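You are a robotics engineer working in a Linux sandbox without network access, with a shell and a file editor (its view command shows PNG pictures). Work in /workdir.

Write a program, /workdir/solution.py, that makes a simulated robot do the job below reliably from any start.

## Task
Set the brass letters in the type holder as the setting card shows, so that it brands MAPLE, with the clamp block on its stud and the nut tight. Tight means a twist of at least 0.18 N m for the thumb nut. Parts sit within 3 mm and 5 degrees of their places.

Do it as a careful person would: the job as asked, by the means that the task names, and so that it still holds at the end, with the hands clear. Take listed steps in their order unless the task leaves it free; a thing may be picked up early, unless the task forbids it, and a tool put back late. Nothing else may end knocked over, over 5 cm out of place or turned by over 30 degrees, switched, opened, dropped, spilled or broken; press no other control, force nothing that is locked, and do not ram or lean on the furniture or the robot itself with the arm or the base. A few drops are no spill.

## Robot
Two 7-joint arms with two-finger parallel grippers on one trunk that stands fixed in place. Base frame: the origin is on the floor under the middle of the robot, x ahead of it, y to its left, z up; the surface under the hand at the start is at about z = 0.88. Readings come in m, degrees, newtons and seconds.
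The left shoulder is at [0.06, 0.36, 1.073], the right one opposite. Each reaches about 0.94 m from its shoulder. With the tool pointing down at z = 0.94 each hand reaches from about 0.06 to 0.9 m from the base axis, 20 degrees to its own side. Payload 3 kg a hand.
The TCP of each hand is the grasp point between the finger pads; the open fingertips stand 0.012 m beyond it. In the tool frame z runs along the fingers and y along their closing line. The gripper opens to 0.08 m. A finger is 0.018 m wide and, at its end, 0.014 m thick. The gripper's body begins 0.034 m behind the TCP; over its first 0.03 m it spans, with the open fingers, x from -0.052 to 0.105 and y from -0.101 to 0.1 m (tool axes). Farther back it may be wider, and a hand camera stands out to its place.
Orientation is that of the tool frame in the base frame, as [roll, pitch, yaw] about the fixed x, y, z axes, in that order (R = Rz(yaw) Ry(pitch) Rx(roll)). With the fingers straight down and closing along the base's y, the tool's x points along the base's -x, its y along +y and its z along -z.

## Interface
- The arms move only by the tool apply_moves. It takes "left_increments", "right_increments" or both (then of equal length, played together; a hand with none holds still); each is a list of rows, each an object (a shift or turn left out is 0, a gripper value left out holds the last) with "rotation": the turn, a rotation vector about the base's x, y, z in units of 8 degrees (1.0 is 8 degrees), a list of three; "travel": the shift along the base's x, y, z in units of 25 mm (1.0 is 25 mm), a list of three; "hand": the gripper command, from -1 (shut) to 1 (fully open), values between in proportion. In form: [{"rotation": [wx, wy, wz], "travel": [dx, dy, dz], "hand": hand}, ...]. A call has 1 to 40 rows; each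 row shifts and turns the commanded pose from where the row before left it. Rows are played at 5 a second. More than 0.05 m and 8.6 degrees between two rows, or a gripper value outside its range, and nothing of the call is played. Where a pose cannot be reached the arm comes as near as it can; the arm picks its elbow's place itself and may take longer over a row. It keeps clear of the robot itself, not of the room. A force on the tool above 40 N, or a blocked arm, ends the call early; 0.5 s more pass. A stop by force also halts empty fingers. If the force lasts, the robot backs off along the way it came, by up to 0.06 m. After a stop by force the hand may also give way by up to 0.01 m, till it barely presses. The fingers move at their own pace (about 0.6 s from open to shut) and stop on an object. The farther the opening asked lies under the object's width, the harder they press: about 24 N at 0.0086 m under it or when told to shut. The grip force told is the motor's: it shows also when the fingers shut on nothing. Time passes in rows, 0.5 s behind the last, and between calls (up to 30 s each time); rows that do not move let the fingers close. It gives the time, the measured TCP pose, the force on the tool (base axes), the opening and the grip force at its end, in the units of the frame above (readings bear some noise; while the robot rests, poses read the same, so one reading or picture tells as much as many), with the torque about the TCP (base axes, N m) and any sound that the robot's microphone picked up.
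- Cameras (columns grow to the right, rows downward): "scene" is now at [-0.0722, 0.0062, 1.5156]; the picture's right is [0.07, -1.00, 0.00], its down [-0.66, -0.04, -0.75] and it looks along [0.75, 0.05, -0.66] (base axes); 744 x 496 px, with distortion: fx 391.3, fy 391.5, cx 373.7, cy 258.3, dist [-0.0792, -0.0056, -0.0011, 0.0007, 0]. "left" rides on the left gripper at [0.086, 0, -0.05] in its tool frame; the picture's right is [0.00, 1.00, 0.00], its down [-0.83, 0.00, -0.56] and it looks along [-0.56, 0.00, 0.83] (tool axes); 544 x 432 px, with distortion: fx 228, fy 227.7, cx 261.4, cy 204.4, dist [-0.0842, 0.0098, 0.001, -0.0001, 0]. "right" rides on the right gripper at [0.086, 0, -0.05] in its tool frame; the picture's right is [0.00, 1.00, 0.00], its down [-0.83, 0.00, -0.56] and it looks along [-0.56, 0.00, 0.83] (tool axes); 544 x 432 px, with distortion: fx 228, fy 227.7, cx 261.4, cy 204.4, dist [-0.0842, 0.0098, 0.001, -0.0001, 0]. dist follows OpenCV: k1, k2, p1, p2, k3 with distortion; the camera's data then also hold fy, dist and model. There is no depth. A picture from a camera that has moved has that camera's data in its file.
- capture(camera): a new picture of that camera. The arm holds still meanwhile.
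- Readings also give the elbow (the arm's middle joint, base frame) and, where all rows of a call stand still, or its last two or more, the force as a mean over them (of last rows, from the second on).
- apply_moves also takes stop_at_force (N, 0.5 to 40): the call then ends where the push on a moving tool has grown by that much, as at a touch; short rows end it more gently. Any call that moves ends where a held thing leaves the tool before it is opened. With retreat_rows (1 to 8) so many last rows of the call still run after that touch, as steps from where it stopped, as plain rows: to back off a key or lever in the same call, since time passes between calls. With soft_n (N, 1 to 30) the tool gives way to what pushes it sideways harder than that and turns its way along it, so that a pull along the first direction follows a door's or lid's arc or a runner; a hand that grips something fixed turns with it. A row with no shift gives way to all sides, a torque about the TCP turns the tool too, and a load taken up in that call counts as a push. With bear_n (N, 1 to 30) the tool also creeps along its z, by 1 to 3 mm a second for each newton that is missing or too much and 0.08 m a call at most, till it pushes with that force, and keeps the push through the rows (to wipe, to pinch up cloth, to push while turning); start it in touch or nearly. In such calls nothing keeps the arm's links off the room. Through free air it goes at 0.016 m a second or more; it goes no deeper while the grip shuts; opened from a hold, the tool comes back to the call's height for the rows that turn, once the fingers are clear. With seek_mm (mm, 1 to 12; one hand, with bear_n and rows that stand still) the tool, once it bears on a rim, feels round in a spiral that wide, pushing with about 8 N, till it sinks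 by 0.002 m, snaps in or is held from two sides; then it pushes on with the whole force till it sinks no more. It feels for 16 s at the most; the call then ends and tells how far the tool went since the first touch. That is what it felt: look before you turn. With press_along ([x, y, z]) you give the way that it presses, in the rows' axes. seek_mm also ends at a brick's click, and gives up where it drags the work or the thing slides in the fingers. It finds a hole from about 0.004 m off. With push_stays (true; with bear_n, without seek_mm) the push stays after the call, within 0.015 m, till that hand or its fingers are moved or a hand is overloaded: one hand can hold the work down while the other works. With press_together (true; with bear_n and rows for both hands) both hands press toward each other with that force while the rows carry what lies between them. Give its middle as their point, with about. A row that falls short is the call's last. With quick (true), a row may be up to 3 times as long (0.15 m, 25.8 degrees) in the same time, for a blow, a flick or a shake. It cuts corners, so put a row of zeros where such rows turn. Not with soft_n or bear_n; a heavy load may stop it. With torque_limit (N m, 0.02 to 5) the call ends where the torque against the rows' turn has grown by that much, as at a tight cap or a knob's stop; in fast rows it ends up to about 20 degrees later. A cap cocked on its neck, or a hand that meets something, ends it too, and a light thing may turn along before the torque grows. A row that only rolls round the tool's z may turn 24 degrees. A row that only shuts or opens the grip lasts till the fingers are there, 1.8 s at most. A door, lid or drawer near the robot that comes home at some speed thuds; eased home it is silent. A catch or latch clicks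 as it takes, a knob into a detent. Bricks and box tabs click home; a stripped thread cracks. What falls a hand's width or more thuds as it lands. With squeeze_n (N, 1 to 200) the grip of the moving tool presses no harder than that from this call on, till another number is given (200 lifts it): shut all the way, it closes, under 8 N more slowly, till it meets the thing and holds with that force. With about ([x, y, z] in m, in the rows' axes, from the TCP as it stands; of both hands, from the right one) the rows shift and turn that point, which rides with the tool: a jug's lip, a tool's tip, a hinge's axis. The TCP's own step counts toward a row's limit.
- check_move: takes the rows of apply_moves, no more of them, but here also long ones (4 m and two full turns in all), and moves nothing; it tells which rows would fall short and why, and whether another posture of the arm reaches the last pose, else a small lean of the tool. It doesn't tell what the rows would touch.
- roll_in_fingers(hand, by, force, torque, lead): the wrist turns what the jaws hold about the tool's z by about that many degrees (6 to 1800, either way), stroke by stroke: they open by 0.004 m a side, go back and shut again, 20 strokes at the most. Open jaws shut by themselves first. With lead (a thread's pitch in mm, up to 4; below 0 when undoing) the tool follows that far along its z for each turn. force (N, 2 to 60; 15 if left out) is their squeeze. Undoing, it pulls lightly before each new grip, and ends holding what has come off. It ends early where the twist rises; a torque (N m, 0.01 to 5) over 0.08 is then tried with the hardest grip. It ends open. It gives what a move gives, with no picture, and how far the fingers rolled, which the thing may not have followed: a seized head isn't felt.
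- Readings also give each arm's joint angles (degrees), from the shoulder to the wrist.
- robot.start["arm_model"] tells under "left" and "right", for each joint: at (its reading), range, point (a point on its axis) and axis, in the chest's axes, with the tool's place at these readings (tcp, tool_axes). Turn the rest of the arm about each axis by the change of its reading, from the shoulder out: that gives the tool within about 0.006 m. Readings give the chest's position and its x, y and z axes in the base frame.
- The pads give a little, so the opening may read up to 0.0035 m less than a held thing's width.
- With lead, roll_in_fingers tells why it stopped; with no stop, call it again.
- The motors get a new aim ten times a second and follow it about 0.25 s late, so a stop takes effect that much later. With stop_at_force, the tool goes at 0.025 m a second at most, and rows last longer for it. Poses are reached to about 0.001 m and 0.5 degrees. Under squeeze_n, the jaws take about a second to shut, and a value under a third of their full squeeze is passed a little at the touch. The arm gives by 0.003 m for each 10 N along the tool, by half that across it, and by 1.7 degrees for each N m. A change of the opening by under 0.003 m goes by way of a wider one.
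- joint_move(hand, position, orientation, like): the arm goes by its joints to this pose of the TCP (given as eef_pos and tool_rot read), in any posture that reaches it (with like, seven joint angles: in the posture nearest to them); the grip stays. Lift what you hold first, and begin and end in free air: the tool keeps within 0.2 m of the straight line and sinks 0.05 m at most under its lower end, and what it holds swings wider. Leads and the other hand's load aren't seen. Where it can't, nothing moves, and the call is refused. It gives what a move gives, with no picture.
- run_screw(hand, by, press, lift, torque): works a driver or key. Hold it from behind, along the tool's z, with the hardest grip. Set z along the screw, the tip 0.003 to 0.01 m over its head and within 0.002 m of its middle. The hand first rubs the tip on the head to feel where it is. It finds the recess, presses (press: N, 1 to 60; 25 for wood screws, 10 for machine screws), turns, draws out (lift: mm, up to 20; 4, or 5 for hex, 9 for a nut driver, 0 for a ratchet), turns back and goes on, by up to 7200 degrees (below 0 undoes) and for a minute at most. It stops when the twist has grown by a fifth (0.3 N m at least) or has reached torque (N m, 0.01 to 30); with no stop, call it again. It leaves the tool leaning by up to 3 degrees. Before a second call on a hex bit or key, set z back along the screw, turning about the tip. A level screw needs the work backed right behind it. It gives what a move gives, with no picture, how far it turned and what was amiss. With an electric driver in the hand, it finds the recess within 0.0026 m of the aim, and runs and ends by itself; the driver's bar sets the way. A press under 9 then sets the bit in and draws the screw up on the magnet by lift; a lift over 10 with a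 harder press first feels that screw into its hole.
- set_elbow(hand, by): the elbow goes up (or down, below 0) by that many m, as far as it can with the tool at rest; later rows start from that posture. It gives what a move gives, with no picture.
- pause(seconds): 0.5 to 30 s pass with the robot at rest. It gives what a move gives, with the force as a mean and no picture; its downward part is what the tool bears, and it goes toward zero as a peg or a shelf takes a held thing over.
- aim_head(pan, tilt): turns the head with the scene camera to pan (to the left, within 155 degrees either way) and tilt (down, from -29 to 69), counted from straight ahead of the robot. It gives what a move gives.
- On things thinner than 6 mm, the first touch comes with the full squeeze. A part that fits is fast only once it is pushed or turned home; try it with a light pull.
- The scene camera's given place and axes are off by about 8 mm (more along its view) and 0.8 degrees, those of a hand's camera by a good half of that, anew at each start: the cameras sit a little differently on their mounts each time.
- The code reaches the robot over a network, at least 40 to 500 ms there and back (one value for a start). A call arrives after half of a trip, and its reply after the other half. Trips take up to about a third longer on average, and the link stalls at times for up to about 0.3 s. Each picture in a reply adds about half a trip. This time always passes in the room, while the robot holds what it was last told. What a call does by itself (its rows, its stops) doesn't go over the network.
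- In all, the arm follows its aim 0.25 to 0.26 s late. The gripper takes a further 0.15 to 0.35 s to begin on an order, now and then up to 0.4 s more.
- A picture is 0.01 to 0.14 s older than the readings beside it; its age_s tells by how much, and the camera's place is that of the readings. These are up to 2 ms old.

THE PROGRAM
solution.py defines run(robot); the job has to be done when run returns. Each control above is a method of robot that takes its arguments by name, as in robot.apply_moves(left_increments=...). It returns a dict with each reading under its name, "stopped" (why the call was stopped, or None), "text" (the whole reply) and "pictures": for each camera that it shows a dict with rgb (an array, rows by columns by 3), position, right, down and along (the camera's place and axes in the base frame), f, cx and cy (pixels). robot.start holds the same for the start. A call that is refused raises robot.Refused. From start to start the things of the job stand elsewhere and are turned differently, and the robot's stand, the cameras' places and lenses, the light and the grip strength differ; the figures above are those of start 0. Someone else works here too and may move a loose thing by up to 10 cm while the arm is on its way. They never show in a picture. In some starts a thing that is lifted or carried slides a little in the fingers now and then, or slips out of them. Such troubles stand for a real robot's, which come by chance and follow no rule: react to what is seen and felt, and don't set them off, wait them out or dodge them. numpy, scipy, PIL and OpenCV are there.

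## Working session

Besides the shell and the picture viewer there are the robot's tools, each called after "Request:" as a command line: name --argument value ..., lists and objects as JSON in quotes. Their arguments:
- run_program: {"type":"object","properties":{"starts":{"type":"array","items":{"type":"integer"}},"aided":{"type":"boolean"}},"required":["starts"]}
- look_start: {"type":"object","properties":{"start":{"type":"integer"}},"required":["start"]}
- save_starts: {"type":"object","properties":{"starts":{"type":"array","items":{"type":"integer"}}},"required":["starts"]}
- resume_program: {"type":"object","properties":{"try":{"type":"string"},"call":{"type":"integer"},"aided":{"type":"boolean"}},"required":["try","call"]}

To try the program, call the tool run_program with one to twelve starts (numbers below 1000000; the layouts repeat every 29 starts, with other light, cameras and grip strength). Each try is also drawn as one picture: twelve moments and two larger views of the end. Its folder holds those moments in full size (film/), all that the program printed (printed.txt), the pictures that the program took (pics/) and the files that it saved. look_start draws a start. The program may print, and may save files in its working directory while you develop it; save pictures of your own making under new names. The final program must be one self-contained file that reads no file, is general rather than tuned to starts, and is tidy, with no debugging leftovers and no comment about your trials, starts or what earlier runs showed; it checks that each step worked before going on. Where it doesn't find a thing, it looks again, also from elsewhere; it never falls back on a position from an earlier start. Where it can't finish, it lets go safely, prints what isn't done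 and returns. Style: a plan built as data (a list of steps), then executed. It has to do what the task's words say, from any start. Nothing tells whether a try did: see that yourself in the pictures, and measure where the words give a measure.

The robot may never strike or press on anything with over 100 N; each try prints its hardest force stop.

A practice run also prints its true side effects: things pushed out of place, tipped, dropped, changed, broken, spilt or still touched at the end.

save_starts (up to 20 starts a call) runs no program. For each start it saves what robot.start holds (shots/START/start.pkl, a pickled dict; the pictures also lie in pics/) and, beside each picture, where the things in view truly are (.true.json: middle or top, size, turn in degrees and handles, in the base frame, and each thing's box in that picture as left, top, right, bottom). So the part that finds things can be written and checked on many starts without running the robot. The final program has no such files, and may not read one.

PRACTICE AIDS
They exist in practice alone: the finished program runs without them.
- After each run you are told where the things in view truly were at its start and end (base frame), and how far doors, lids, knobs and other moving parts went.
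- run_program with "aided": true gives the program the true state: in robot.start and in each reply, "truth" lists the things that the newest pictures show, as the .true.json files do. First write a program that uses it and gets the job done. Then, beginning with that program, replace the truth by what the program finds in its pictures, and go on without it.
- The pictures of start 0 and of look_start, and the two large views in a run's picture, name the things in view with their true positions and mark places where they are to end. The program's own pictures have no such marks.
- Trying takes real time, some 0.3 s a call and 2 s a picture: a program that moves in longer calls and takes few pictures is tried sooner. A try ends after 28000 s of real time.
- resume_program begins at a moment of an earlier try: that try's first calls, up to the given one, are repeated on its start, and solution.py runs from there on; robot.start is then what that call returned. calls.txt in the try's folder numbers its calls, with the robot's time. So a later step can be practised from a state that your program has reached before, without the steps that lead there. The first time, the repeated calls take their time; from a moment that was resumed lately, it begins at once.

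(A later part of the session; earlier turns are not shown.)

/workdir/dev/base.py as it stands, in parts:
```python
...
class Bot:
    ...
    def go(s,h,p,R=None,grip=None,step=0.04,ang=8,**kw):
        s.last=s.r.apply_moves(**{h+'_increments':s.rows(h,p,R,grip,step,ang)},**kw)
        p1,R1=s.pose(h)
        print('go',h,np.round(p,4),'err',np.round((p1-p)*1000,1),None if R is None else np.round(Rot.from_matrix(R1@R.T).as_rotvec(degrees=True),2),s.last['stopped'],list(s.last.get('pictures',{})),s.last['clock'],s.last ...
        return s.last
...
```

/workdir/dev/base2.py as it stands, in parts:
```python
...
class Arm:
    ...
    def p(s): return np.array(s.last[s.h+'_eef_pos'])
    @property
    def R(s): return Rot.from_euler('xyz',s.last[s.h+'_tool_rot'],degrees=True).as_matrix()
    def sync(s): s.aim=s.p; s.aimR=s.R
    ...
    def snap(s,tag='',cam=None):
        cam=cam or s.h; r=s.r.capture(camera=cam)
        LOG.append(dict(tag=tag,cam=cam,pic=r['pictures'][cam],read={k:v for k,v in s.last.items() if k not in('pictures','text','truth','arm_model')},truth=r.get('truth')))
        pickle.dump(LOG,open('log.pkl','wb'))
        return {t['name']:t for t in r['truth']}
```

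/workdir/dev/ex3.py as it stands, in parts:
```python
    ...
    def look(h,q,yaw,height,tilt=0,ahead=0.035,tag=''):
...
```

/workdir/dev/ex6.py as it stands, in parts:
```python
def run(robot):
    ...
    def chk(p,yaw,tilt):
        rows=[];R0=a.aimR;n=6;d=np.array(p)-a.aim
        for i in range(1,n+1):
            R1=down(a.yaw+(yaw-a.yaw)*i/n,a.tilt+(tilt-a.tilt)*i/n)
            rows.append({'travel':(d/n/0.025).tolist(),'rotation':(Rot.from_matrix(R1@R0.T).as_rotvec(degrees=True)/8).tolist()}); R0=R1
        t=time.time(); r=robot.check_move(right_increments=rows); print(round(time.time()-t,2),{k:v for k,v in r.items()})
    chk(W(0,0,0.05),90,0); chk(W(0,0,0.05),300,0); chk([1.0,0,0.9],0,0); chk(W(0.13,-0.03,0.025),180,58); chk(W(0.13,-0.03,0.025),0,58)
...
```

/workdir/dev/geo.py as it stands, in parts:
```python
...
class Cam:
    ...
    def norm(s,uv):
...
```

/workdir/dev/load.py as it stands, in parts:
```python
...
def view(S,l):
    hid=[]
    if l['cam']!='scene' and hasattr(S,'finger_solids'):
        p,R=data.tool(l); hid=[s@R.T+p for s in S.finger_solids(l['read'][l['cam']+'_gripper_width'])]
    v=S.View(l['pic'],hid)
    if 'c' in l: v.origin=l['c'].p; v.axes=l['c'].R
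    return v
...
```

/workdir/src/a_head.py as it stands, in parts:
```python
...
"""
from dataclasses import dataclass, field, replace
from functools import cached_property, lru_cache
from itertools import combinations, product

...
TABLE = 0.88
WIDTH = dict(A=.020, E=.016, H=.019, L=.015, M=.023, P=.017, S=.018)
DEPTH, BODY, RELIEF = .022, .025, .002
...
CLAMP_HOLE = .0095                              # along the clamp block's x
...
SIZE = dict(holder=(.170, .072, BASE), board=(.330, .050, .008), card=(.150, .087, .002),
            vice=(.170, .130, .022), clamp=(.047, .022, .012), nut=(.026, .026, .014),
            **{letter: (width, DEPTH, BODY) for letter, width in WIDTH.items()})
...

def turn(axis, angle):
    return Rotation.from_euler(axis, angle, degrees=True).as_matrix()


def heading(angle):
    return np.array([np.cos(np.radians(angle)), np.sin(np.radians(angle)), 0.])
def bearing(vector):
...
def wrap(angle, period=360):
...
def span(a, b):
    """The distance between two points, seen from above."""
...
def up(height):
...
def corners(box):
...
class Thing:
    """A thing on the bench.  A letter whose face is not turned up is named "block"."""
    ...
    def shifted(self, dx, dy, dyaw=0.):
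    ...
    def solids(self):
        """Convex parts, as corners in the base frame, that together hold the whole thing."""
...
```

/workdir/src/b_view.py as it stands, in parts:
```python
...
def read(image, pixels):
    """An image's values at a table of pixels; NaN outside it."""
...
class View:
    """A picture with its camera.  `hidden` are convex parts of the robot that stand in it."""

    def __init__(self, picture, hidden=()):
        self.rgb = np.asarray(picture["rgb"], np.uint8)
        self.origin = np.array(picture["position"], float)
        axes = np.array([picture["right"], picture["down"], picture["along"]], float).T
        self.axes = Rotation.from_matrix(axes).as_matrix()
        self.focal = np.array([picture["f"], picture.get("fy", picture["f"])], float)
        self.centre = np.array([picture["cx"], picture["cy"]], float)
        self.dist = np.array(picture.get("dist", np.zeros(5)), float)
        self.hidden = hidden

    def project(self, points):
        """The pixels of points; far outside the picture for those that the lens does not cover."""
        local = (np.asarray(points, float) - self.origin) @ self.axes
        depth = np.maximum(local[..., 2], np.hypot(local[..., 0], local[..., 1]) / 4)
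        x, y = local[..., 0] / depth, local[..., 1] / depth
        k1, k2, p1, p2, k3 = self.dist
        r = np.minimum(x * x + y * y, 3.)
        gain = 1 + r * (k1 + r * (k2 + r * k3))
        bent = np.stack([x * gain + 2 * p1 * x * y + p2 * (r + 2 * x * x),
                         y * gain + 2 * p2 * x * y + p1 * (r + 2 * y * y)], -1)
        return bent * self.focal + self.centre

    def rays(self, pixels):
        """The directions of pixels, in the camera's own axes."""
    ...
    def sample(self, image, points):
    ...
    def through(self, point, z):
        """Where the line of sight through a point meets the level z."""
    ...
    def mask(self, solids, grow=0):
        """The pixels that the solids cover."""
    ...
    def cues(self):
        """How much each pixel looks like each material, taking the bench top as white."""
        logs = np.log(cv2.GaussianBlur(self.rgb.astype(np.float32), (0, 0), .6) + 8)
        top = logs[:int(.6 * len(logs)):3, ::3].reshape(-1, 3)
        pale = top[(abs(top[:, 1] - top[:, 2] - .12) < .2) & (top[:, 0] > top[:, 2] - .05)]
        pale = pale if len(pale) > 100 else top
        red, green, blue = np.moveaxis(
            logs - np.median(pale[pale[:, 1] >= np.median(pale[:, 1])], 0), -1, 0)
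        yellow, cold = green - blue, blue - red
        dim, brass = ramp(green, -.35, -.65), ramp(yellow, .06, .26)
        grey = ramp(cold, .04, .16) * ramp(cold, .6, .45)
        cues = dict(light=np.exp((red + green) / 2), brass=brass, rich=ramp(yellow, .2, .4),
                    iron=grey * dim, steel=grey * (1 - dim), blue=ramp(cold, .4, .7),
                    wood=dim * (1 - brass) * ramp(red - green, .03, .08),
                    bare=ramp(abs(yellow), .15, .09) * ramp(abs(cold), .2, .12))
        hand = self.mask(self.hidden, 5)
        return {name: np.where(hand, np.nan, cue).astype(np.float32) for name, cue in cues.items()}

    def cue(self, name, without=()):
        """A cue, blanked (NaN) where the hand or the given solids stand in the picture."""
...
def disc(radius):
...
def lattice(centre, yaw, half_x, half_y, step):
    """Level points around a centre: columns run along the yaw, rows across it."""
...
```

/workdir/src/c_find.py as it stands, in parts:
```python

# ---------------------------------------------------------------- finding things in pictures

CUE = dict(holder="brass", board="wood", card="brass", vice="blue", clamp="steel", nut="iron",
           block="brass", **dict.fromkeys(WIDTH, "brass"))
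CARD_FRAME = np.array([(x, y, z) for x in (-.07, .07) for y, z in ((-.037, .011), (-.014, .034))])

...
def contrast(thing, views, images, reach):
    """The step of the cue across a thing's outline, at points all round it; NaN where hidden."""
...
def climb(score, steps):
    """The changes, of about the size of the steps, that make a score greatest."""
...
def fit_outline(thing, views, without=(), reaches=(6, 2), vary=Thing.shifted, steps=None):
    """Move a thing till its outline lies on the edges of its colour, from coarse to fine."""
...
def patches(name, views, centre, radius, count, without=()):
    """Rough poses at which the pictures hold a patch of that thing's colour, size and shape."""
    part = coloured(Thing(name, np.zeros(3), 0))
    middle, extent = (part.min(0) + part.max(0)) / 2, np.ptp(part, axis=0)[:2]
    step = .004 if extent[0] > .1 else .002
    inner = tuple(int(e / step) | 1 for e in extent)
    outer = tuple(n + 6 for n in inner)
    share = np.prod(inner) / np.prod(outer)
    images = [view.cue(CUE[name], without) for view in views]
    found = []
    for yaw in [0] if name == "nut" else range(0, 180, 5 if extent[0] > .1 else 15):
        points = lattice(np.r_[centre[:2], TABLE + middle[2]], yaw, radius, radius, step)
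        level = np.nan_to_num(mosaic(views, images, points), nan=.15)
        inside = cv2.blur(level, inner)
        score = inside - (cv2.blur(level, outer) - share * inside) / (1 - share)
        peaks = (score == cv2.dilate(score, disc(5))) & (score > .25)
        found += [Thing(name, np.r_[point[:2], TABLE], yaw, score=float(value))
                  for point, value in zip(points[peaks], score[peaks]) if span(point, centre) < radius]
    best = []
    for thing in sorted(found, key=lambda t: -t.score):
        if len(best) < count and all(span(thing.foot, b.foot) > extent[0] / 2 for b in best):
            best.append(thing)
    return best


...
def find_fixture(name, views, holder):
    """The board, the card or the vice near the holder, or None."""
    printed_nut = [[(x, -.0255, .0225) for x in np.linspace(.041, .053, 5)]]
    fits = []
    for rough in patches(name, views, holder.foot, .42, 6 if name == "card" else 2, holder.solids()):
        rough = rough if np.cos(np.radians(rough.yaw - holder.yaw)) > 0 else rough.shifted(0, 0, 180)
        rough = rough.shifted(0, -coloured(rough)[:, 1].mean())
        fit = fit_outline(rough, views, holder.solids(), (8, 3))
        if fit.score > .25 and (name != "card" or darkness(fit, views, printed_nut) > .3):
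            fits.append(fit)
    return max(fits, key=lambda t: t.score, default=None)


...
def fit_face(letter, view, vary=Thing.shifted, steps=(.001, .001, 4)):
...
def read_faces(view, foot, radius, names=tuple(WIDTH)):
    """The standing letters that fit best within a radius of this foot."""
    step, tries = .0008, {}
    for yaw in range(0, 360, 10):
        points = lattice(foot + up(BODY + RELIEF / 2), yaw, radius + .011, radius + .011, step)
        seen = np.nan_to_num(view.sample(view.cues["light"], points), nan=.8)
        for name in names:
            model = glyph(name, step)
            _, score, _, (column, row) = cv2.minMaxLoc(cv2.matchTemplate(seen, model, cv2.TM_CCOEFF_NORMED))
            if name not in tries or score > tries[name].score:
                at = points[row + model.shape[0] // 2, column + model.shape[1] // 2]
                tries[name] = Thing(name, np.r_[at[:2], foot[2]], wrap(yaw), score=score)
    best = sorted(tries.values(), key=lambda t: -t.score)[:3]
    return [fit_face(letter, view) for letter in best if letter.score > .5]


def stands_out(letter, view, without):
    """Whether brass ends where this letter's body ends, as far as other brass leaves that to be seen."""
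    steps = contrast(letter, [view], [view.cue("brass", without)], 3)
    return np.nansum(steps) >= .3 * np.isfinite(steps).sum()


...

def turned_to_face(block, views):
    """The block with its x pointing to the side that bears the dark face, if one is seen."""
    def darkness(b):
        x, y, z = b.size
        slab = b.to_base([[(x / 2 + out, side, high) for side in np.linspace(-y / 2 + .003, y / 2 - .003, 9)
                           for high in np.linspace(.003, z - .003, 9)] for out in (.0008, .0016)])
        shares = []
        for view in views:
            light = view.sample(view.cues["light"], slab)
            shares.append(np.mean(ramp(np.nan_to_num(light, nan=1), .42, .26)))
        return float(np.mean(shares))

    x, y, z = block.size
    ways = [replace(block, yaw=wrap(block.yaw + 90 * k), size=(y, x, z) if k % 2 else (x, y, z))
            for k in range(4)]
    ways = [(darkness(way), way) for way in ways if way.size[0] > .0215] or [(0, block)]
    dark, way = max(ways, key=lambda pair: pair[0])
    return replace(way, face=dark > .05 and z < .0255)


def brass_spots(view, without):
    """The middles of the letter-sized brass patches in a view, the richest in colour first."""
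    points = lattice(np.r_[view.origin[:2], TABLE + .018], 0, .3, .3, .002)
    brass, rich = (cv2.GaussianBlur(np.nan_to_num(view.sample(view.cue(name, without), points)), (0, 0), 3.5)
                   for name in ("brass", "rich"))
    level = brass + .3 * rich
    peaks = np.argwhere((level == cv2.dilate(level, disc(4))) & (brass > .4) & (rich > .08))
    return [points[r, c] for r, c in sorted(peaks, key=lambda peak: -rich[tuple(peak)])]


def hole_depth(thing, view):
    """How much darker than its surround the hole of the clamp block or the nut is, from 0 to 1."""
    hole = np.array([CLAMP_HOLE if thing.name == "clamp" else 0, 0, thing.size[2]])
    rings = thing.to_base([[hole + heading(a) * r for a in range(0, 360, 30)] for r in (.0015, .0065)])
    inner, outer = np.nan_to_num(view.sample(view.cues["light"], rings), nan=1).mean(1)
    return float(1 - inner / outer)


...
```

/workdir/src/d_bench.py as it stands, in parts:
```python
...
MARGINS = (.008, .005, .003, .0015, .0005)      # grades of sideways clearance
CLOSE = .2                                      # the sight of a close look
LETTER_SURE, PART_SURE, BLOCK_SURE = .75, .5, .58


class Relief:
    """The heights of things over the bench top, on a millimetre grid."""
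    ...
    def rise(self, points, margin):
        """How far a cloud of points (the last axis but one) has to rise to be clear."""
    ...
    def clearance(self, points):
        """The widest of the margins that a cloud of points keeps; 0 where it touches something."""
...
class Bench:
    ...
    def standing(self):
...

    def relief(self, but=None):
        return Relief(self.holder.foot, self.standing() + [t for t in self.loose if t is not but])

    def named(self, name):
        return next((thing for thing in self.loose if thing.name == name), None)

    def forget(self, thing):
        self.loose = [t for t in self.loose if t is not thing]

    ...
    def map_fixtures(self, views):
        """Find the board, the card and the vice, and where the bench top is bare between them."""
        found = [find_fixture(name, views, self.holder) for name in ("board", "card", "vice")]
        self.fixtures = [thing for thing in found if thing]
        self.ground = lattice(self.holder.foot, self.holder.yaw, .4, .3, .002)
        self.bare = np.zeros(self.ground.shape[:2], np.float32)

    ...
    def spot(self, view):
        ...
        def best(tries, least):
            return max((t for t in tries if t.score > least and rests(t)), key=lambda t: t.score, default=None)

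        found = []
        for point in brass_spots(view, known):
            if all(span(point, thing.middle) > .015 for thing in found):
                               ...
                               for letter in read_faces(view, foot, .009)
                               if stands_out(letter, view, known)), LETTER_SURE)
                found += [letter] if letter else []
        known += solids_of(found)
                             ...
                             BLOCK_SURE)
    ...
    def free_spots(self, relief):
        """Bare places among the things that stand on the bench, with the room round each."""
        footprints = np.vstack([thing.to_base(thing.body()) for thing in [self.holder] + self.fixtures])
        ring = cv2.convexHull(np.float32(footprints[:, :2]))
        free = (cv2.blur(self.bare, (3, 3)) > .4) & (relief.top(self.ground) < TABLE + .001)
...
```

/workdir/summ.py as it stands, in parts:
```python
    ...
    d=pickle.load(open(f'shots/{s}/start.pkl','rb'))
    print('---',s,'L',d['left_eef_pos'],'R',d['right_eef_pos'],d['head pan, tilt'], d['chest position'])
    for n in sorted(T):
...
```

```bash
cd /workdir; python - <<'E'
s=open('src/a_head.py').read()
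s=s.replace('''            vice=(.170, .130, .022), clamp''','''            vice=(.170, .130, .022), scale=(.170, .220, .020),
            clamp''')
s=s.replace('''def turn(axis, angle):
    return Rotation.from_euler(axis, angle, degrees=True).as_matrix()


''','''class Mishap(Exception):
    """Something went otherwise than meant; the step is tried again from a new look."""


''')
open('src/a_head.py','w').write(s)

s=open('src/c_find.py').read()
s=s.replace('''vice="blue", clamp="steel", nut="iron",
           block="brass",''','''vice="blue", scale="steel", clamp="steel",
           nut="iron", block="brass",''')
s=s.replace('''        inside = cv2.blur(level, inner)
''','''        level = cv2.morphologyEx(level, cv2.MORPH_CLOSE, disc(4 if name == "card" else 2))
        inside = cv2.blur(level, inner)
''')
s=s.replace('''"""The board, the card or the vice near the holder, or None."""''','''"""The board, the card, the vice or the scale near the holder, or None."""''')
s=s.replace("fit_outline(rough, views, holder.solids(), (8, 3))","fit_outline(rough, views, holder.solids(), (12, 6, 3))")
s=s.replace('''def stands_out(letter, view, without):
    """Whether brass ends where this letter's body ends, as far as other brass leaves that to be seen."""
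    steps = contrast(letter, [view], [view.cue("brass", without)], 3)
''','''def stands_out(letter, view, brass):
    """Whether the brass ends where this letter's body ends, as far as that is to be seen."""
    steps = contrast(letter, [view], [brass], 3)
''')
s=s.replace('''    best = sorted(tries.values(), key=lambda t: -t.score)[:3]
    return [fit_face(letter, view) for letter in best if letter.score > .5]
''','''    best = sorted(tries.values(), key=lambda t: -t.score)[:3]
    return [fit_face(letter, view) for letter in best if letter.score > max(.6, best[0].score - .12)]
''')
a=s.index("def turned_to_face"); b=s.index("def brass_spots")
s=s[:a]+'''def engraving(block, views):
    """How dark the strokes on the side at a block's x are, from 0 to 1; None where no view shows it."""
    x, y, z = block.size
    side = block.to_base([[(x / 2 + .0005, across, high) for across in np.linspace(.003 - y / 2, y / 2 - .003, 15)]
                          for high in np.linspace(.003, z - .003, 15)])

    def frontal(view):
        line = view.origin - block.middle
        return line @ block.axes[:, 0] / np.linalg.norm(line)

    view = max(views, key=frontal)
    light = view.sample(view.cues["light"], side)
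    if frontal(view) < .33 or not np.isfinite(light).all():
        return None
    return float(1 - np.percentile(light, 12) / np.percentile(light, 85))


def turned_to_face(block, views):
    """The block with its x pointing to the side that bears its face, where the views tell which."""
    x, y, z = block.size
    ways = [replace(block, yaw=wrap(block.yaw + 90 * k), size=(y, x, z) if k % 2 else (x, y, z))
            for k in range(4)]
    ways = [(engraving(way, views), way) for way in ways if way.size[0] > max(x, y) - .0035]
    seen = [(depth, way) for depth, way in ways if depth is not None and depth > .5]
    unseen = [way for depth, way in ways if depth is None]
    if seen:
        way = max(seen, key=lambda pair: pair[0])[1]
    elif len(unseen) == 1 and z < BODY:
        way = unseen[0]
    else:
        return block
    return replace(way, size=(BODY, *way.size[1:]), face=True)


'''+s[b:]
a=s.index("def hole_depth")
s=s[:a]+'''def hole_depth(part, view):
    """How much darker than its rim the hole of the clamp block or the nut is, from 0 to 1."""
    hole = np.array([CLAMP_HOLE if part.name == "clamp" else 0, 0, part.size[2]])
    ring = np.array([heading(angle) for angle in range(0, 360, 20)])
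    rings = part.to_base(hole + ring * np.array([.0012, .0024, .0044, .006])[:, None, None])
    light = np.nan_to_num(view.sample(view.cues["light"], rings), nan=1)
    return float(1 - light[:2].mean() / light[2:].mean())


def fit_part(part, view, without=()):
    """The clamp block or the nut fitted to the picture; the score counts its outline and its hole."""
    part = fit_outline(part, [view], without, (5, 2))
    if part.name == "nut":
        part = part.shifted(*climb(lambda c: hole_depth(part.shifted(*c), view), np.array([.002, .002])))
    else:
        part = max((part, part.shifted(0, 0, 180)), key=lambda t: hole_depth(t, view))
    return replace(part, yaw=wrap(part.yaw), score=min(part.score, 2 * hole_depth(part, view)))


def refit(thing, view, without=()):
    """A letter, the clamp block or the nut fitted anew near its pose; None if it is not there."""
    if thing.name in WIDTH:
        fit = fit_face(thing, view)
        if fit.score < LETTER_SURE:
            fit = max([fit] + read_faces(view, thing.foot, .012, [thing.name]), key=lambda t: t.score)
        return fit if fit.score > LETTER_SURE else None
    fit = fit_part(thing, view, without)
    return fit if fit.score > PART_SURE else None


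def camera_error(views):
    """The shift and turn of a hand's camera that make its views of the bench top's grain agree."""
    sift, marks = cv2.SIFT_create(contrastThreshold=.008), []
    for view in views:
        middle = view.through(view.origin + view.axes @ [0, -.2, 1], TABLE)
        points = lattice(middle, 0, .24, .24, .0008)
        level = view.sample(view.cues["light"], points)
        shown = cv2.erode(np.uint8(np.isfinite(level)), disc(6))
        found, looks = sift.detectAndCompute(np.uint8(np.clip(np.nan_to_num(level, nan=1) * 180, 0, 255)), shown)
        if len(found) > 10:
            at = points[0, 0] + np.array([(*mark.pt, 0) for mark in found]) * .0008
            marks.append((view, at, view.rays(view.project(at)), looks))
    pairs = []
    for (view_a, at_a, rays_a, looks_a), (view_b, at_b, rays_b, looks_b) in combinations(marks, 2):
        same = np.array([(m.queryIdx, m.trainIdx) for m, n in cv2.BFMatcher().knnMatch(looks_a, looks_b, k=2)
                         if m.distance < .7 * n.distance and span(at_a[m.queryIdx], at_b[m.trainIdx]) < .025])
        if len(same) > 5:
            pairs.append((view_a, rays_a[same[:, 0]], view_b, rays_b[same[:, 1]]))
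    if len(pairs) < 4:
        raise Mishap("the hand's camera finds too little of the bench top again")

    def gaps(error):
        twist = Rotation.from_rotvec(error[3:]).as_matrix()

        def hit(view, rays):
            origin, lines = view.origin + view.axes @ error[:3], rays @ (view.axes @ twist).T
            return origin[:2] + lines[:, :2] * (TABLE - origin[2]) / lines[:, 2:]
        return np.concatenate([(hit(*pair[:2]) - hit(*pair[2:])).ravel() for pair in pairs]) * 1000

    error = np.zeros(6)
    for scale in (2, .7, .3):
        error = least_squares(gaps, error, loss="cauchy", f_scale=scale, x_scale=1e-3).x
    if np.median(abs(gaps(error))) > 1 or np.linalg.norm(error[:3]) > .02:
        raise Mishap("the views of the hand's camera do not agree")
    return error

'''
s=s.replace("CARD_FRAME =","LETTER_SURE, PART_SURE, BLOCK_SURE = .75, .5, .58      # least scores of a fit that is believed\nCARD_FRAME =",1)
open('src/c_find.py','w').write(s)

s=open('src/b_view.py').read()
s=s.replace('''    def project(self, points):''','''    def correct(self, error):
        self.origin = self.origin + self.axes @ error[:3]
        self.axes = self.axes @ Rotation.from_rotvec(error[3:]).as_matrix()

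    def project(self, points):''')
s=s.replace('''    def __init__(self, picture, hidden=()):''','''    def __init__(self, picture, hidden=()):''')
s=s.replace('''        self.hidden = hidden
''','''        self.hand = self.mask(hidden, 5)
''').replace('''        hand = self.mask(self.hidden, 5)
        return {name: np.where(hand, np.nan''','''        return {name: np.where(self.hand, np.nan''')
open('src/b_view.py','w').write(s)

s=open('src/d_bench.py').read()
s=s.replace("LETTER_SURE, PART_SURE, BLOCK_SURE = .75, .5, .58\n","")
s=s.replace('("board", "card", "vice")]','("board", "card", "vice", "scale")]').replace("Find the board, the card and the vice, and where the bench top is bare between them.","Find the large things round the holder.")
s=s.replace('''        found = []
        for point in brass_spots(view, known):''','''        found, brass = [], view.cue("brass", known)
        for point in brass_spots(view, known):''').replace("stands_out(letter, view, known)","stands_out(letter, view, brass)")
a=s.index("    def relief(self"); b=s.index("    def named")
s=s[:a]+'''    def relief(self, but=None, wary=True):
        """All but one loose part.  Wary, it takes the back of the bench to be full of other work."""
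        things = self.standing() + [t for t in self.loose if not but or span(t.foot, but.foot) > .008]
        board = next((t for t in self.fixtures if t.name == "board"), self.holder.shifted(0, .115))
        back = [Thing("back", board.to_base([0, start + .2, 0]), board.yaw, (1., .4, height))
                for start, height in ((.075, .012), (.22, .1))]
        return Relief(self.holder.foot, things + back * wary)

'''+s[b:]
s=s.replace('''self.loose = [t for t in self.loose if t is not thing]''','''self.loose = [t for t in self.loose if span(t.foot, thing.foot) > .008 and not t.name == thing.name != "block"]''')
s=s.replace('''        footprints = np.vstack([thing.to_base(thing.body()) for thing in [self.holder] + self.fixtures])
''','''        footprints = np.vstack([t.to_base(t.body()) for t in [self.holder] + self.fixtures])
''')
open('src/d_bench.py','w').write(s)
E
cat > src/e_hand.py <<'E'

# ---------------------------------------------------------------- the hand and the arm

HAND = [(-.023, .023, -.103, .103, -.064, -.032), (-.033, .033, -.103, .103, -.100, -.060),
        (-.055, -.020, -.023, .023, -.100, -.046), (.067, .108, -.024, .024, -.090, -.039),
        (.020, .080, -.020, .020, -.110, -.070), (-.052, .052, -.052, .052, -.200, -.100)]
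LENS = np.array([.086, 0, -.05])    # the hand's camera in the tool's frame
PAD = .0035                         # the middle of the pads, along the tool's z
WIDE, SQUEEZE = .08, 40


def finger_boxes(opening):
    return [(-half, half, *sorted((side * opening / 2, side * (opening / 2 + thick))), z0, z1)
            for side in (-1, 1) for half, thick, z0, z1 in
            ((.009, .0145, -.005, .012), (.010, .020, -.015, -.005), (.011, .027, -.034, -.015))]


def finger_solids(opening):
    """What of the hand shows in its own camera, in the tool's frame."""
    palm = (-.020, .021, -.100, .100, -.050, -.034)
    return [corners(box) for box in finger_boxes(opening) + [palm]]


def skin(box, step):
    """Points all over the faces of a box."""
    low, high = np.array(box[0::2]), np.array(box[1::2])
    grid = np.array(list(product(*(np.linspace(a, b, 2 + int((b - a) / step)) for a, b in zip(low, high)))))
    return grid[(np.isclose(grid, low) | np.isclose(grid, high)).any(1)]


@lru_cache(None)
def hand_skin(opening, fingers=True):
    return np.vstack([skin(box, .012) for box in HAND] + [skin(box, .005) for box in finger_boxes(opening) * fingers])


@dataclass
class Pose:
    """A pose of the tool with a level closing line.  At yaw 0 the fingers close along the base's y
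    and the camera is on the robot's side; a tilt about the closing line lifts the camera."""
    point: np.ndarray
    yaw: float
    tilt: float = 0.

    @property
    def axes(self):
        (c, s, _), (ct, st, _) = heading(self.yaw), heading(self.tilt)
        return np.array([[-c * ct, -s, -c * st], [-s * ct, c, -s * st], [st, 0, -ct]])

    def to_base(self, points):
        return points @ self.axes.T + self.point

    def to_own(self, points):
        return (points - self.point) @ self.axes

    def moved(self, shift):
        return replace(self, point=self.point + shift)

    def at_least(self, z):
        return self.moved(up(max(0., z - self.point[2])))

    def toward(self, other, share):
        return Pose(*(a + (b - a) * share for a, b in
                      ((self.point, other.point), (self.yaw, other.yaw), (self.tilt, other.tilt))))

    def carried(self, start, end):
        """This pose as it goes along with a thing that moves from one place to another."""
        return Pose(end.to_base(start.to_own(self.point)), self.yaw + wrap(end.yaw - start.yaw), self.tilt)


def between(start, end, step, angle):
    """Even steps from one pose to another, the last pose included."""
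    count = max(1, np.linalg.norm(end.point - start.point) / step,
                np.hypot(end.yaw - start.yaw, end.tilt - start.tilt) / angle)
    return [start.toward(end, share) for share in np.linspace(0, 1, int(np.ceil(count)) + 1)[1:]]


class Arm:
    """One arm.  `pose` is what it was last told; `load` is the grasp of what it holds."""

    def __init__(self, robot, side):
        self.robot, self.side, self.sign = robot, side, 1 if side == "left" else -1
        self.reply = robot.start
        self.shoulder = np.add(robot.start["chest position"], robot.start["arm_model"][side]["point"][1])
        view = View(robot.start["pictures"][side])
        self.lever = (view.origin - self.reading("eef_pos")) @ view.axes
        self.camera_error = None
        self.opening, self.load, self.parked = WIDE, None, False
        self.take_measured()

    def reading(self, name):
        return np.array(self.reply[f"{self.side}_{name}"], float)

    @property
    def width(self):
        return float(self.reading("gripper_width"))

    def measured(self):
        point = self.reading("eef_pos")
        axes = Rotation.from_euler("xyz", self.reading("tool_rot"), degrees=True).as_matrix()
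        wound = bearing(point - self.shoulder) + self.sign * self.reading("joint angles")[6]
        yaw = wound + wrap(bearing(axes[:, 1]) - 90 - wound)
        return Pose(point, yaw, np.degrees(np.arctan2(axes[2, 0], -axes[2, 2]))), axes

    def take_measured(self):
        """After a stop the robot counts on from where it is."""
        self.pose, self.axes = self.measured()

    # What the arm can reach.

    def wound(self, pose):
        """The same pose, with its yaw counted within the turn that the wrist allows."""
        middle = bearing(pose.point - self.shoulder) - self.sign * 45
        return replace(pose, yaw=middle + wrap(pose.yaw - middle))

    def wrist(self, pose):
        along = pose.axes[:, 2]
        inward = np.cross(heading(bearing(pose.point - self.shoulder) + 90), along)
        return pose.point - .207 * along + .088 * inward / np.linalg.norm(inward)

    def strain(self, pose):
        """0 for an easy pose, 1 at the edge of the arm's reach or of the wrist's turn."""
        distance = np.linalg.norm(self.wrist(pose) - self.shoulder)
        winding = abs(wrap(pose.yaw - bearing(pose.point - self.shoulder) + self.sign * 45))
        return max(0., (distance - .63) / .08, (.34 - distance) / .1, (winding - 125) / 32)

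    def rows(self, poses, step, angle):
        rows, last, axes = [], self.pose, self.axes
        for goal in poses:
            for pose in between(last, goal, step, angle):
                turn = Rotation.from_matrix(pose.axes @ axes.T).as_rotvec(degrees=True)
                rows.append(dict(travel=((pose.point - last.point) / .025).tolist(), rotation=(turn / 8).tolist()))
                last, axes = pose, pose.axes
        return rows

    def reaches(self, poses):
        try:
            reply = self.robot.check_move(**{self.side + "_increments": self.rows(poses, .2, 45)})
        except self.robot.Refused:
            return False
        return "fall short" not in reply["text"]

    # Moves.

    def play(self, rows, **options):
        """Play rows; tells why the robot stopped, if it did."""
        for first in range(0, len(rows), 40):
            self.reply = self.robot.apply_moves(**{self.side + "_increments": rows[first:first + 40]}, **options)
            if self.reply["stopped"] or "commanded pose is now" in self.reply["text"]:
                self.take_measured()
                return self.reply["stopped"] or "a pose was out of reach"
        return None

    def attempt(self, poses, step, opening=None, **options):
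        rows = self.rows(poses, step, 7.5) + [{}, {}]
        if opening is not None:
            self.opening, rows[0]["hand"] = opening, opening / WIDE * 2 - 1
        self.parked = False
        stopped = self.play(rows, **options)
        if not stopped:
            self.pose, self.axes = poses[-1], poses[-1].axes
            if np.linalg.norm(self.reading("eef_pos") - self.pose.point) > .005:
                self.take_measured()
                stopped = "a pose was out of reach"
        if self.load and not self.load.fits(self.width):
            raise Mishap(f"the {self.load.thing.name} has left the fingers")
        return stopped

    def go(self, *poses, step=.03, opening=None):
        stopped = self.attempt(poses, step, opening)
        if stopped:
            raise Mishap(f"the {self.side} arm stopped: {stopped}")

    def feel(self, pose, force, step=.002):
        """Move slowly to a pose or to the first touch; tells how far from the pose that came."""
        touched = self.attempt([pose], step, stop_at_force=force)
        return float(np.linalg.norm(self.reading("eef_pos") - pose.point)) if touched else 0.

    def seek(self, force, radius):
        """Press down and feel round for the opening that the held part belongs in."""
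        self.play([{}] * 3, bear_n=force, seek_mm=radius)
        self.take_measured()

    def centre(self, point):
        """Take out what the joints' friction leaves of a sideways error."""
        for _ in range(3):
            error = (point - self.reading("eef_pos")) * [1, 1, 0]
            if np.linalg.norm(error) < .0004:
                break
            self.go(self.pose.moved(.8 * error))

    def lift(self, height, step=.01):
        self.go(self.pose.moved(up(height)), step=step)

    def set_fingers(self, opening):
        self.opening = opening
        self.play([dict(hand=opening / WIDE * 2 - 1), {}, {}], squeeze_n=SQUEEZE)

    def shape(self, load=None, opening=None):
        """Points all over the hand and what it holds, in the tool's frame."""
        load = load or self.load
        if load:
            return np.vstack([hand_skin(round(load.width, 3)), load.skin()])
        return hand_skin(round(max(self.opening, opening or 0), 3))

    def route(self, start, goal, relief, shape):
        """Up, across and down, no higher than the things on the way call for."""
        start_low, goal_low = (replace(p, point=p.point * [1, 1, 0]) for p in (start, goal))
        needed = [relief.rise(pose.to_base(shape), .008) + .01
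                  for pose in [start_low] + between(start_low, goal_low, .012, 6)]
        return [start.at_least(max(needed)), goal.at_least(max(needed)), goal]

    def travel(self, goal, relief, opening=None):
        first, *rest = self.route(self.pose, goal, relief, self.shape(opening=opening))
        if first.point[2] > self.pose.point[2] + .001:
            self.go(first, step=.015)
        self.go(*rest, step=.02 if self.load else .03, opening=opening)

    def park(self):
        if not self.parked:
            rest = Pose(np.array([.30, self.sign * .58, TABLE + .29]), 0.)
            self.go(self.pose.at_least(TABLE + .2), rest)
            self.parked = True

    def snap(self, show_load=False):
        """A picture from the hand, with the camera's place put right."""
        picture = self.robot.capture(camera=self.side)["pictures"][self.side]
        pose, _ = self.measured()
        hidden = finger_solids(self.width) + ([self.load.skin()] if self.load and not show_load else [])
        view = View(picture, [pose.to_base(solid) for solid in hidden])
        view.origin = pose.point + view.axes @ self.lever
        if self.camera_error is not None:
            view.correct(self.camera_error)
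        return view

E
cat > src/f_grasp.py <<'E'

# ---------------------------------------------------------------- choosing grasps and places

HOVER = .045                        # over a grasp, from where the camera sees the part
RUN_IN = .007                       # a letter is let into the channel so far short of its place
FLIPS = {2: ((-25, 55), (-15, 57)), 0: ((50, -28), (45, -27))}   # tilts to take and to set down a block


@dataclass(eq=False)
class Grasp:
    thing: Thing
    pose: Pose
    width: float
    opening: float
    cost: float = 0.

    def skin(self):
        """Points all over the part, in the tool's frame."""
        x, y, z = self.thing.size
        return self.pose.to_own(self.thing.to_base(skin((-x / 2, x / 2, -y / 2, y / 2, 0, z), .006)))

    def fits(self, width):
        return abs(width - self.width) < (.007 if self.thing.name == "block" else .003)

    def room(self, relief):
        """The clearance of the open hand on its way down, and of the fingers as they shut."""
        return float(min(relief.clearance(self.pose.to_base(hand_skin(round(opening, 3))))
                         for opening in (self.opening, self.width + .003)))


@dataclass
class Move:
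    """An arm, its grasp of a part, and the tool's pose where the part is put."""
    arm: Arm
    grasp: Grasp
    place: Pose
    cost: float
    result: Thing = None            # the part as it then lies on the bench; None if it goes in the holder


def grasp_of(thing, turn, tilt=0., shift=0., spare=.012, higher=0.):
    """The grasp at a turn from the part's yaw, shifted along the part's x (its y if turned across)."""
    across = turn % 180 == 90 and thing.name != "nut"
    tips = higher + dict(clamp=.006, nut=.003).get(thing.name, max(.003, thing.size[2] - .011))
    if thing.name == "block":
        tips = higher + max(.003, thing.size[2] - .015)
    pose = Pose(thing.to_base([0, shift, 0] if across else [shift, 0, 0]), thing.yaw + turn, tilt)
    pose = pose.moved(-PAD * pose.axes[:, 2] * [1, 1, 0])
    pose = pose.moved(up(tips + .012 * heading(tilt)[0] + .009 * abs(heading(tilt)[1])))
    width = thing.size[0 if across else 1]
    return Grasp(thing, pose, width, width + spare, 150 * higher + abs(tilt) / 40 + (spare < .01) * .6)


def seating_grasps(thing):
    """The grasps from which a part can go straight into the holder."""
    if thing.name == "nut":
        ways = product(range(0, 360, 30), [0])
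    elif thing.name == "clamp":
        ways = product((0, 180), (.002, .007, -.004))
    else:
        clear = max(0., .010 - thing.size[0] / 2)       # of the letter before it in the row
        ways = product((0, 180), (clear, clear + .003))
    return [replace(grasp, cost=grasp.cost + 50 * abs(shift)) for turn, shift in ways for spare in (.012, .006)
            for grasp in [grasp_of(thing, turn, 0, shift, spare)]]


def shifting_grasps(thing):
    """The grasps from which a part can be put elsewhere as it is."""
    turns = range(0, 360, 30 if thing.name == "nut" else 90)
    return [replace(grasp, cost=grasp.cost + 100 * abs(shift))
            for turn, tilt, shift, spare, higher in
            product(turns, (0, -15, 15, 28), (0, -.005, .005), (.012, .006), (0, .0035))
            if thing.name != "nut" or not shift
            for grasp in [grasp_of(thing, turn, tilt, shift, spare, higher * (thing.name != "clamp"))]]


def flipping_grasps(block):
    """The grasps of a block near its face, each with the tilt at which it is then set down on end."""
    return [(replace(grasp, cost=grasp.cost + (80 - abs(end - start)) / 6 + higher * 100), end)
            for quarter, tilts in FLIPS.items() for start, end in tilts
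            for spare, higher in product((.012, .006), (0, .002))
            for grasp in [grasp_of(block, 90 * quarter, start, block.size[0] / 2 - .0065, spare, higher)]]


def wrist_clear(arm, pose, relief):
    ring = [heading(angle) * radius - up(depth)
            for angle in range(0, 360, 30) for radius, depth in ((.03, .07), (.07, .04))]
    return relief.rise(arm.wrist(pose) + np.array(ring), .008) < 0


class Planner:
    """Chooses among the ways to move a part: the clearest and easiest one that an arm reaches."""

    def __init__(self, bench, arms):
        self.bench, self.arms = bench, arms
        self.failed = []            # grasps that were stopped by something unseen

    def takes(self, grasps, relief):
        """Each arm with each of the grasps that is clear and within its reach, the best first."""
        options = []
        for grasp in grasps:
            room = grasp.room(relief)
            tried = sum(span(grasp.pose.point, old.point) < .008 and abs(wrap(grasp.pose.yaw - old.yaw, 180)) < 20
                        for old in self.failed)
            for arm in self.arms if room else ():
                pose = arm.wound(grasp.pose)
                strain = arm.strain(pose)
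                if strain < 1 and wrist_clear(arm, pose, relief):
                    cost = (grasp.cost + .3 * MARGINS.index(room) ** 2 + 2 * strain ** 2 + 8 * tried
                            + arm.parked + (arm.camera_error is None))
                    options.append((arm, replace(grasp, pose=pose, cost=cost), grasp))
        return sorted(options, key=lambda option: option[1].cost)

    def first_reached(self, moves):
        for move in sorted(moves, key=lambda m: m.cost)[:12]:
            pick, place = move.grasp.pose, move.place
            if move.arm.reaches([pick.moved(up(.08)), pick, pick.moved(up(.06)), place.moved(up(.06)), place]):
                return move
        return None

    def seating(self, thing, target, relief):
        """The best move of a part straight to its target in the holder, or None."""
        moves = []
        for arm, grasp, _ in self.takes(seating_grasps(thing), relief):
            for turn in range(0, 360, 45) if thing.name == "nut" else [0]:
                place = arm.wound(grasp.pose.carried(thing, target.shifted(0, 0, turn)))
                if arm.strain(place) < 1 and relief.clearance(place.to_base(hand_skin(0, False))) >= .003:
                    swing = abs(place.yaw - grasp.pose.yaw) / 300
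                    moves.append(Move(arm, grasp, place, grasp.cost + 2 * arm.strain(place) ** 2 + swing))
        return self.first_reached(moves)

    def setting_down(self, arm, grasp, tilt, relief):
        """The best moves that put a grasped part on a free spot, from where it can be taken well."""
        spots = self.bench.free_spots(relief)
        if not spots:
            return []
        points, rooms = (np.array(column) for column in zip(*spots))
        thing, flipped = grasp.thing, abs(tilt - grasp.pose.tilt) > 45
        body = Pose(np.zeros(3), 0, tilt).to_base(grasp.skin())
        tool = Pose(-np.r_[body.mean(0)[:2], body[:, 2].min()], 0, tilt)
        result = Thing(thing.name, np.zeros(3), thing.yaw - grasp.pose.yaw, thing.size, face=thing.face)
        if flipped:
            result = Thing("block", np.zeros(3), 0, (thing.size[2], thing.size[1], BODY + RELIEF))
            thens = [[grasp_of(result, turn), grasp_of(result, turn + 90)] for turn in (0, 180)]
        elif thing.name == "block":
            thens = [[g] for g, _ in flipping_grasps(result)[::4]]
        else:
            thens = [[grasp_of(result, turn)] for turn in (0, 180)]

        def clear(pose, opening, yaw):
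            cloud = Thing(thing.name, np.zeros(3), yaw, thing.size).to_base(pose.to_base(hand_skin(round(opening, 3))))
            return relief.rise(points[:, None] + cloud[cloud[:, 2] < .13], .005) < -.0012

        moves = []
        for yaw in range(0, 360, 20):
            usable = clear(tool, grasp.opening, yaw)
            if not usable.any():
                continue
            ready = [np.all([clear(g.pose, g.opening, yaw) for g in then], 0) for then in thens]
            for index in np.flatnonzero(usable):
                frame = replace(result, foot=points[index], yaw=yaw)
                place = arm.wound(Pose(frame.to_base(tool.point), yaw, tilt))
                if arm.strain(place) >= 1 or span(frame.foot, thing.foot) < .03 * (not flipped):
                    continue
                after = min([other.strain(Pose(frame.to_base(then[0].pose.point), yaw + then[0].pose.yaw,
                                               then[0].pose.tilt)) + .3 * (other is not arm)
                             for then, free in zip(thens, ready) if free[index] for other in self.arms] + [1.5])
                needed = np.hypot(*result.size[:2]) / 2 + .02
                cost = (grasp.cost + 2 * arm.strain(place) ** 2 + 3 * after ** 2 + 200 * max(0., needed - rooms[index])
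                        + 3 * span(frame.foot, thing.foot) + abs(place.yaw - grasp.pose.yaw) / 300)
                if rooms[index] > needed - .015:
                    moves.append(Move(arm, grasp, place, cost, replace(frame, yaw=wrap(yaw + result.yaw))))
        moves = (move for move in sorted(moves, key=lambda m: m.cost) if wrist_clear(arm, move.place, relief))
        return list(islice(moves, 4))

    def best_setting_down(self, tilts, relief):
        """The best move from grasps, each given with the tilt at which it is set down; or None."""
        moves, kinds = [], set()
        for arm, grasp, given in self.takes(tilts, relief):
            kind = arm.side, round(grasp.pose.yaw), grasp.pose.tilt
            if kind not in kinds and len(kinds) < 6 and not any(m.cost < grasp.cost + .5 for m in moves):
                kinds.add(kind)
                moves += self.setting_down(arm, grasp, tilts[given], relief)
        return self.first_reached(moves)

    def shifting(self, thing, relief):
        return self.best_setting_down({grasp: grasp.pose.tilt for grasp in shifting_grasps(thing)}, relief)

    def flipping(self, block, relief):
        return self.best_setting_down(dict(flipping_grasps(block)), relief)

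E
sed -i 's/from itertools import combinations, product/from itertools import combinations, islice, product/; s/from dataclasses import dataclass, field, replace/from dataclasses import dataclass, replace/' src/a_head.py
grep -rn "commanded pose" runs/*/printed.txt | cut -c1-260 | head -5; cat runs/009_start11/calls.txt | cut -c1-200 | sed -n '28,40p'
```

```text
runs/006_start10/printed.txt:6:12 down [0.4347, -0.0584, 0.9072] [-0.7, 0.3, 1.2] r [-0.9, -0.3, -0.4] F [-0.5, -0.1, -0.7] M [0.01, -0.04, -0.03] w 0.0341 0.1 stopped in row 4 (right hand): the force on the tool changed by as much as was asked; the commanded 
runs/006_start10/printed.txt:16:26 insert [0.5053, 0.1783, 0.9296] [0.3, -0.2, 0.6] r [-0.2, 0.4, 0.1] F [-0.1, -0.6, -0.6] M [0.01, -0.05, -0.02] w 0.0214 42.8 stopped in row 6 (right hand): the force on the tool changed by as much as was asked; the commanded
runs/006_start10/printed.txt:17:27 slide [0.5051, 0.1809, 0.9296] [-0.2, -6.4, 0.0] r [-0.1, -0.1, 0.1] F [-0.3, -0.9, -1.5] M [0.0, -0.01, -0.02] w 0.0214 43.4 stopped in row 4 (right hand): the force on the tool changed by as much as was asked; the commanded
runs/006_start10/printed.txt:33:47 slide [0.5056, 0.1666, 0.9293] [0.6, -5.4, 0.3] r [-0.1, 0.2, -0.1] F [-0.6, 0.1, -1.0] M [0.01, -0.01, -0.01] w 0.0215 43.2 stopped in row 4 (right hand): the force on the tool changed by as much as was asked; the commanded 
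runs/006_start10/printed.txt:46:61 go [0.5038, 0.3006, 0.9618] [-2.4, 153.6, -6.2] r [0.1, 0.1, 10.0] F [1.3, -1.4, -0.9] M [0.08, -0.02, 0.01] w 0.0 31.6 stopped in row 1 (right hand): the held thing left the tool; the commanded pose is now the measured one {
28 45.5 s capture
29 47.1 s apply_moves
30 47.4 s capture
31 50.6 s apply_moves
32 50.9 s capture
33 80.9 s roll_in_fingers
34 81.2 s capture
35 135.9 s roll_in_fingers
36 136.2 s capture
37 206.3 s roll_in_fingers
38 206.5 s capture
39 274.1 s roll_in_fingers
40 274.4 s capture
```

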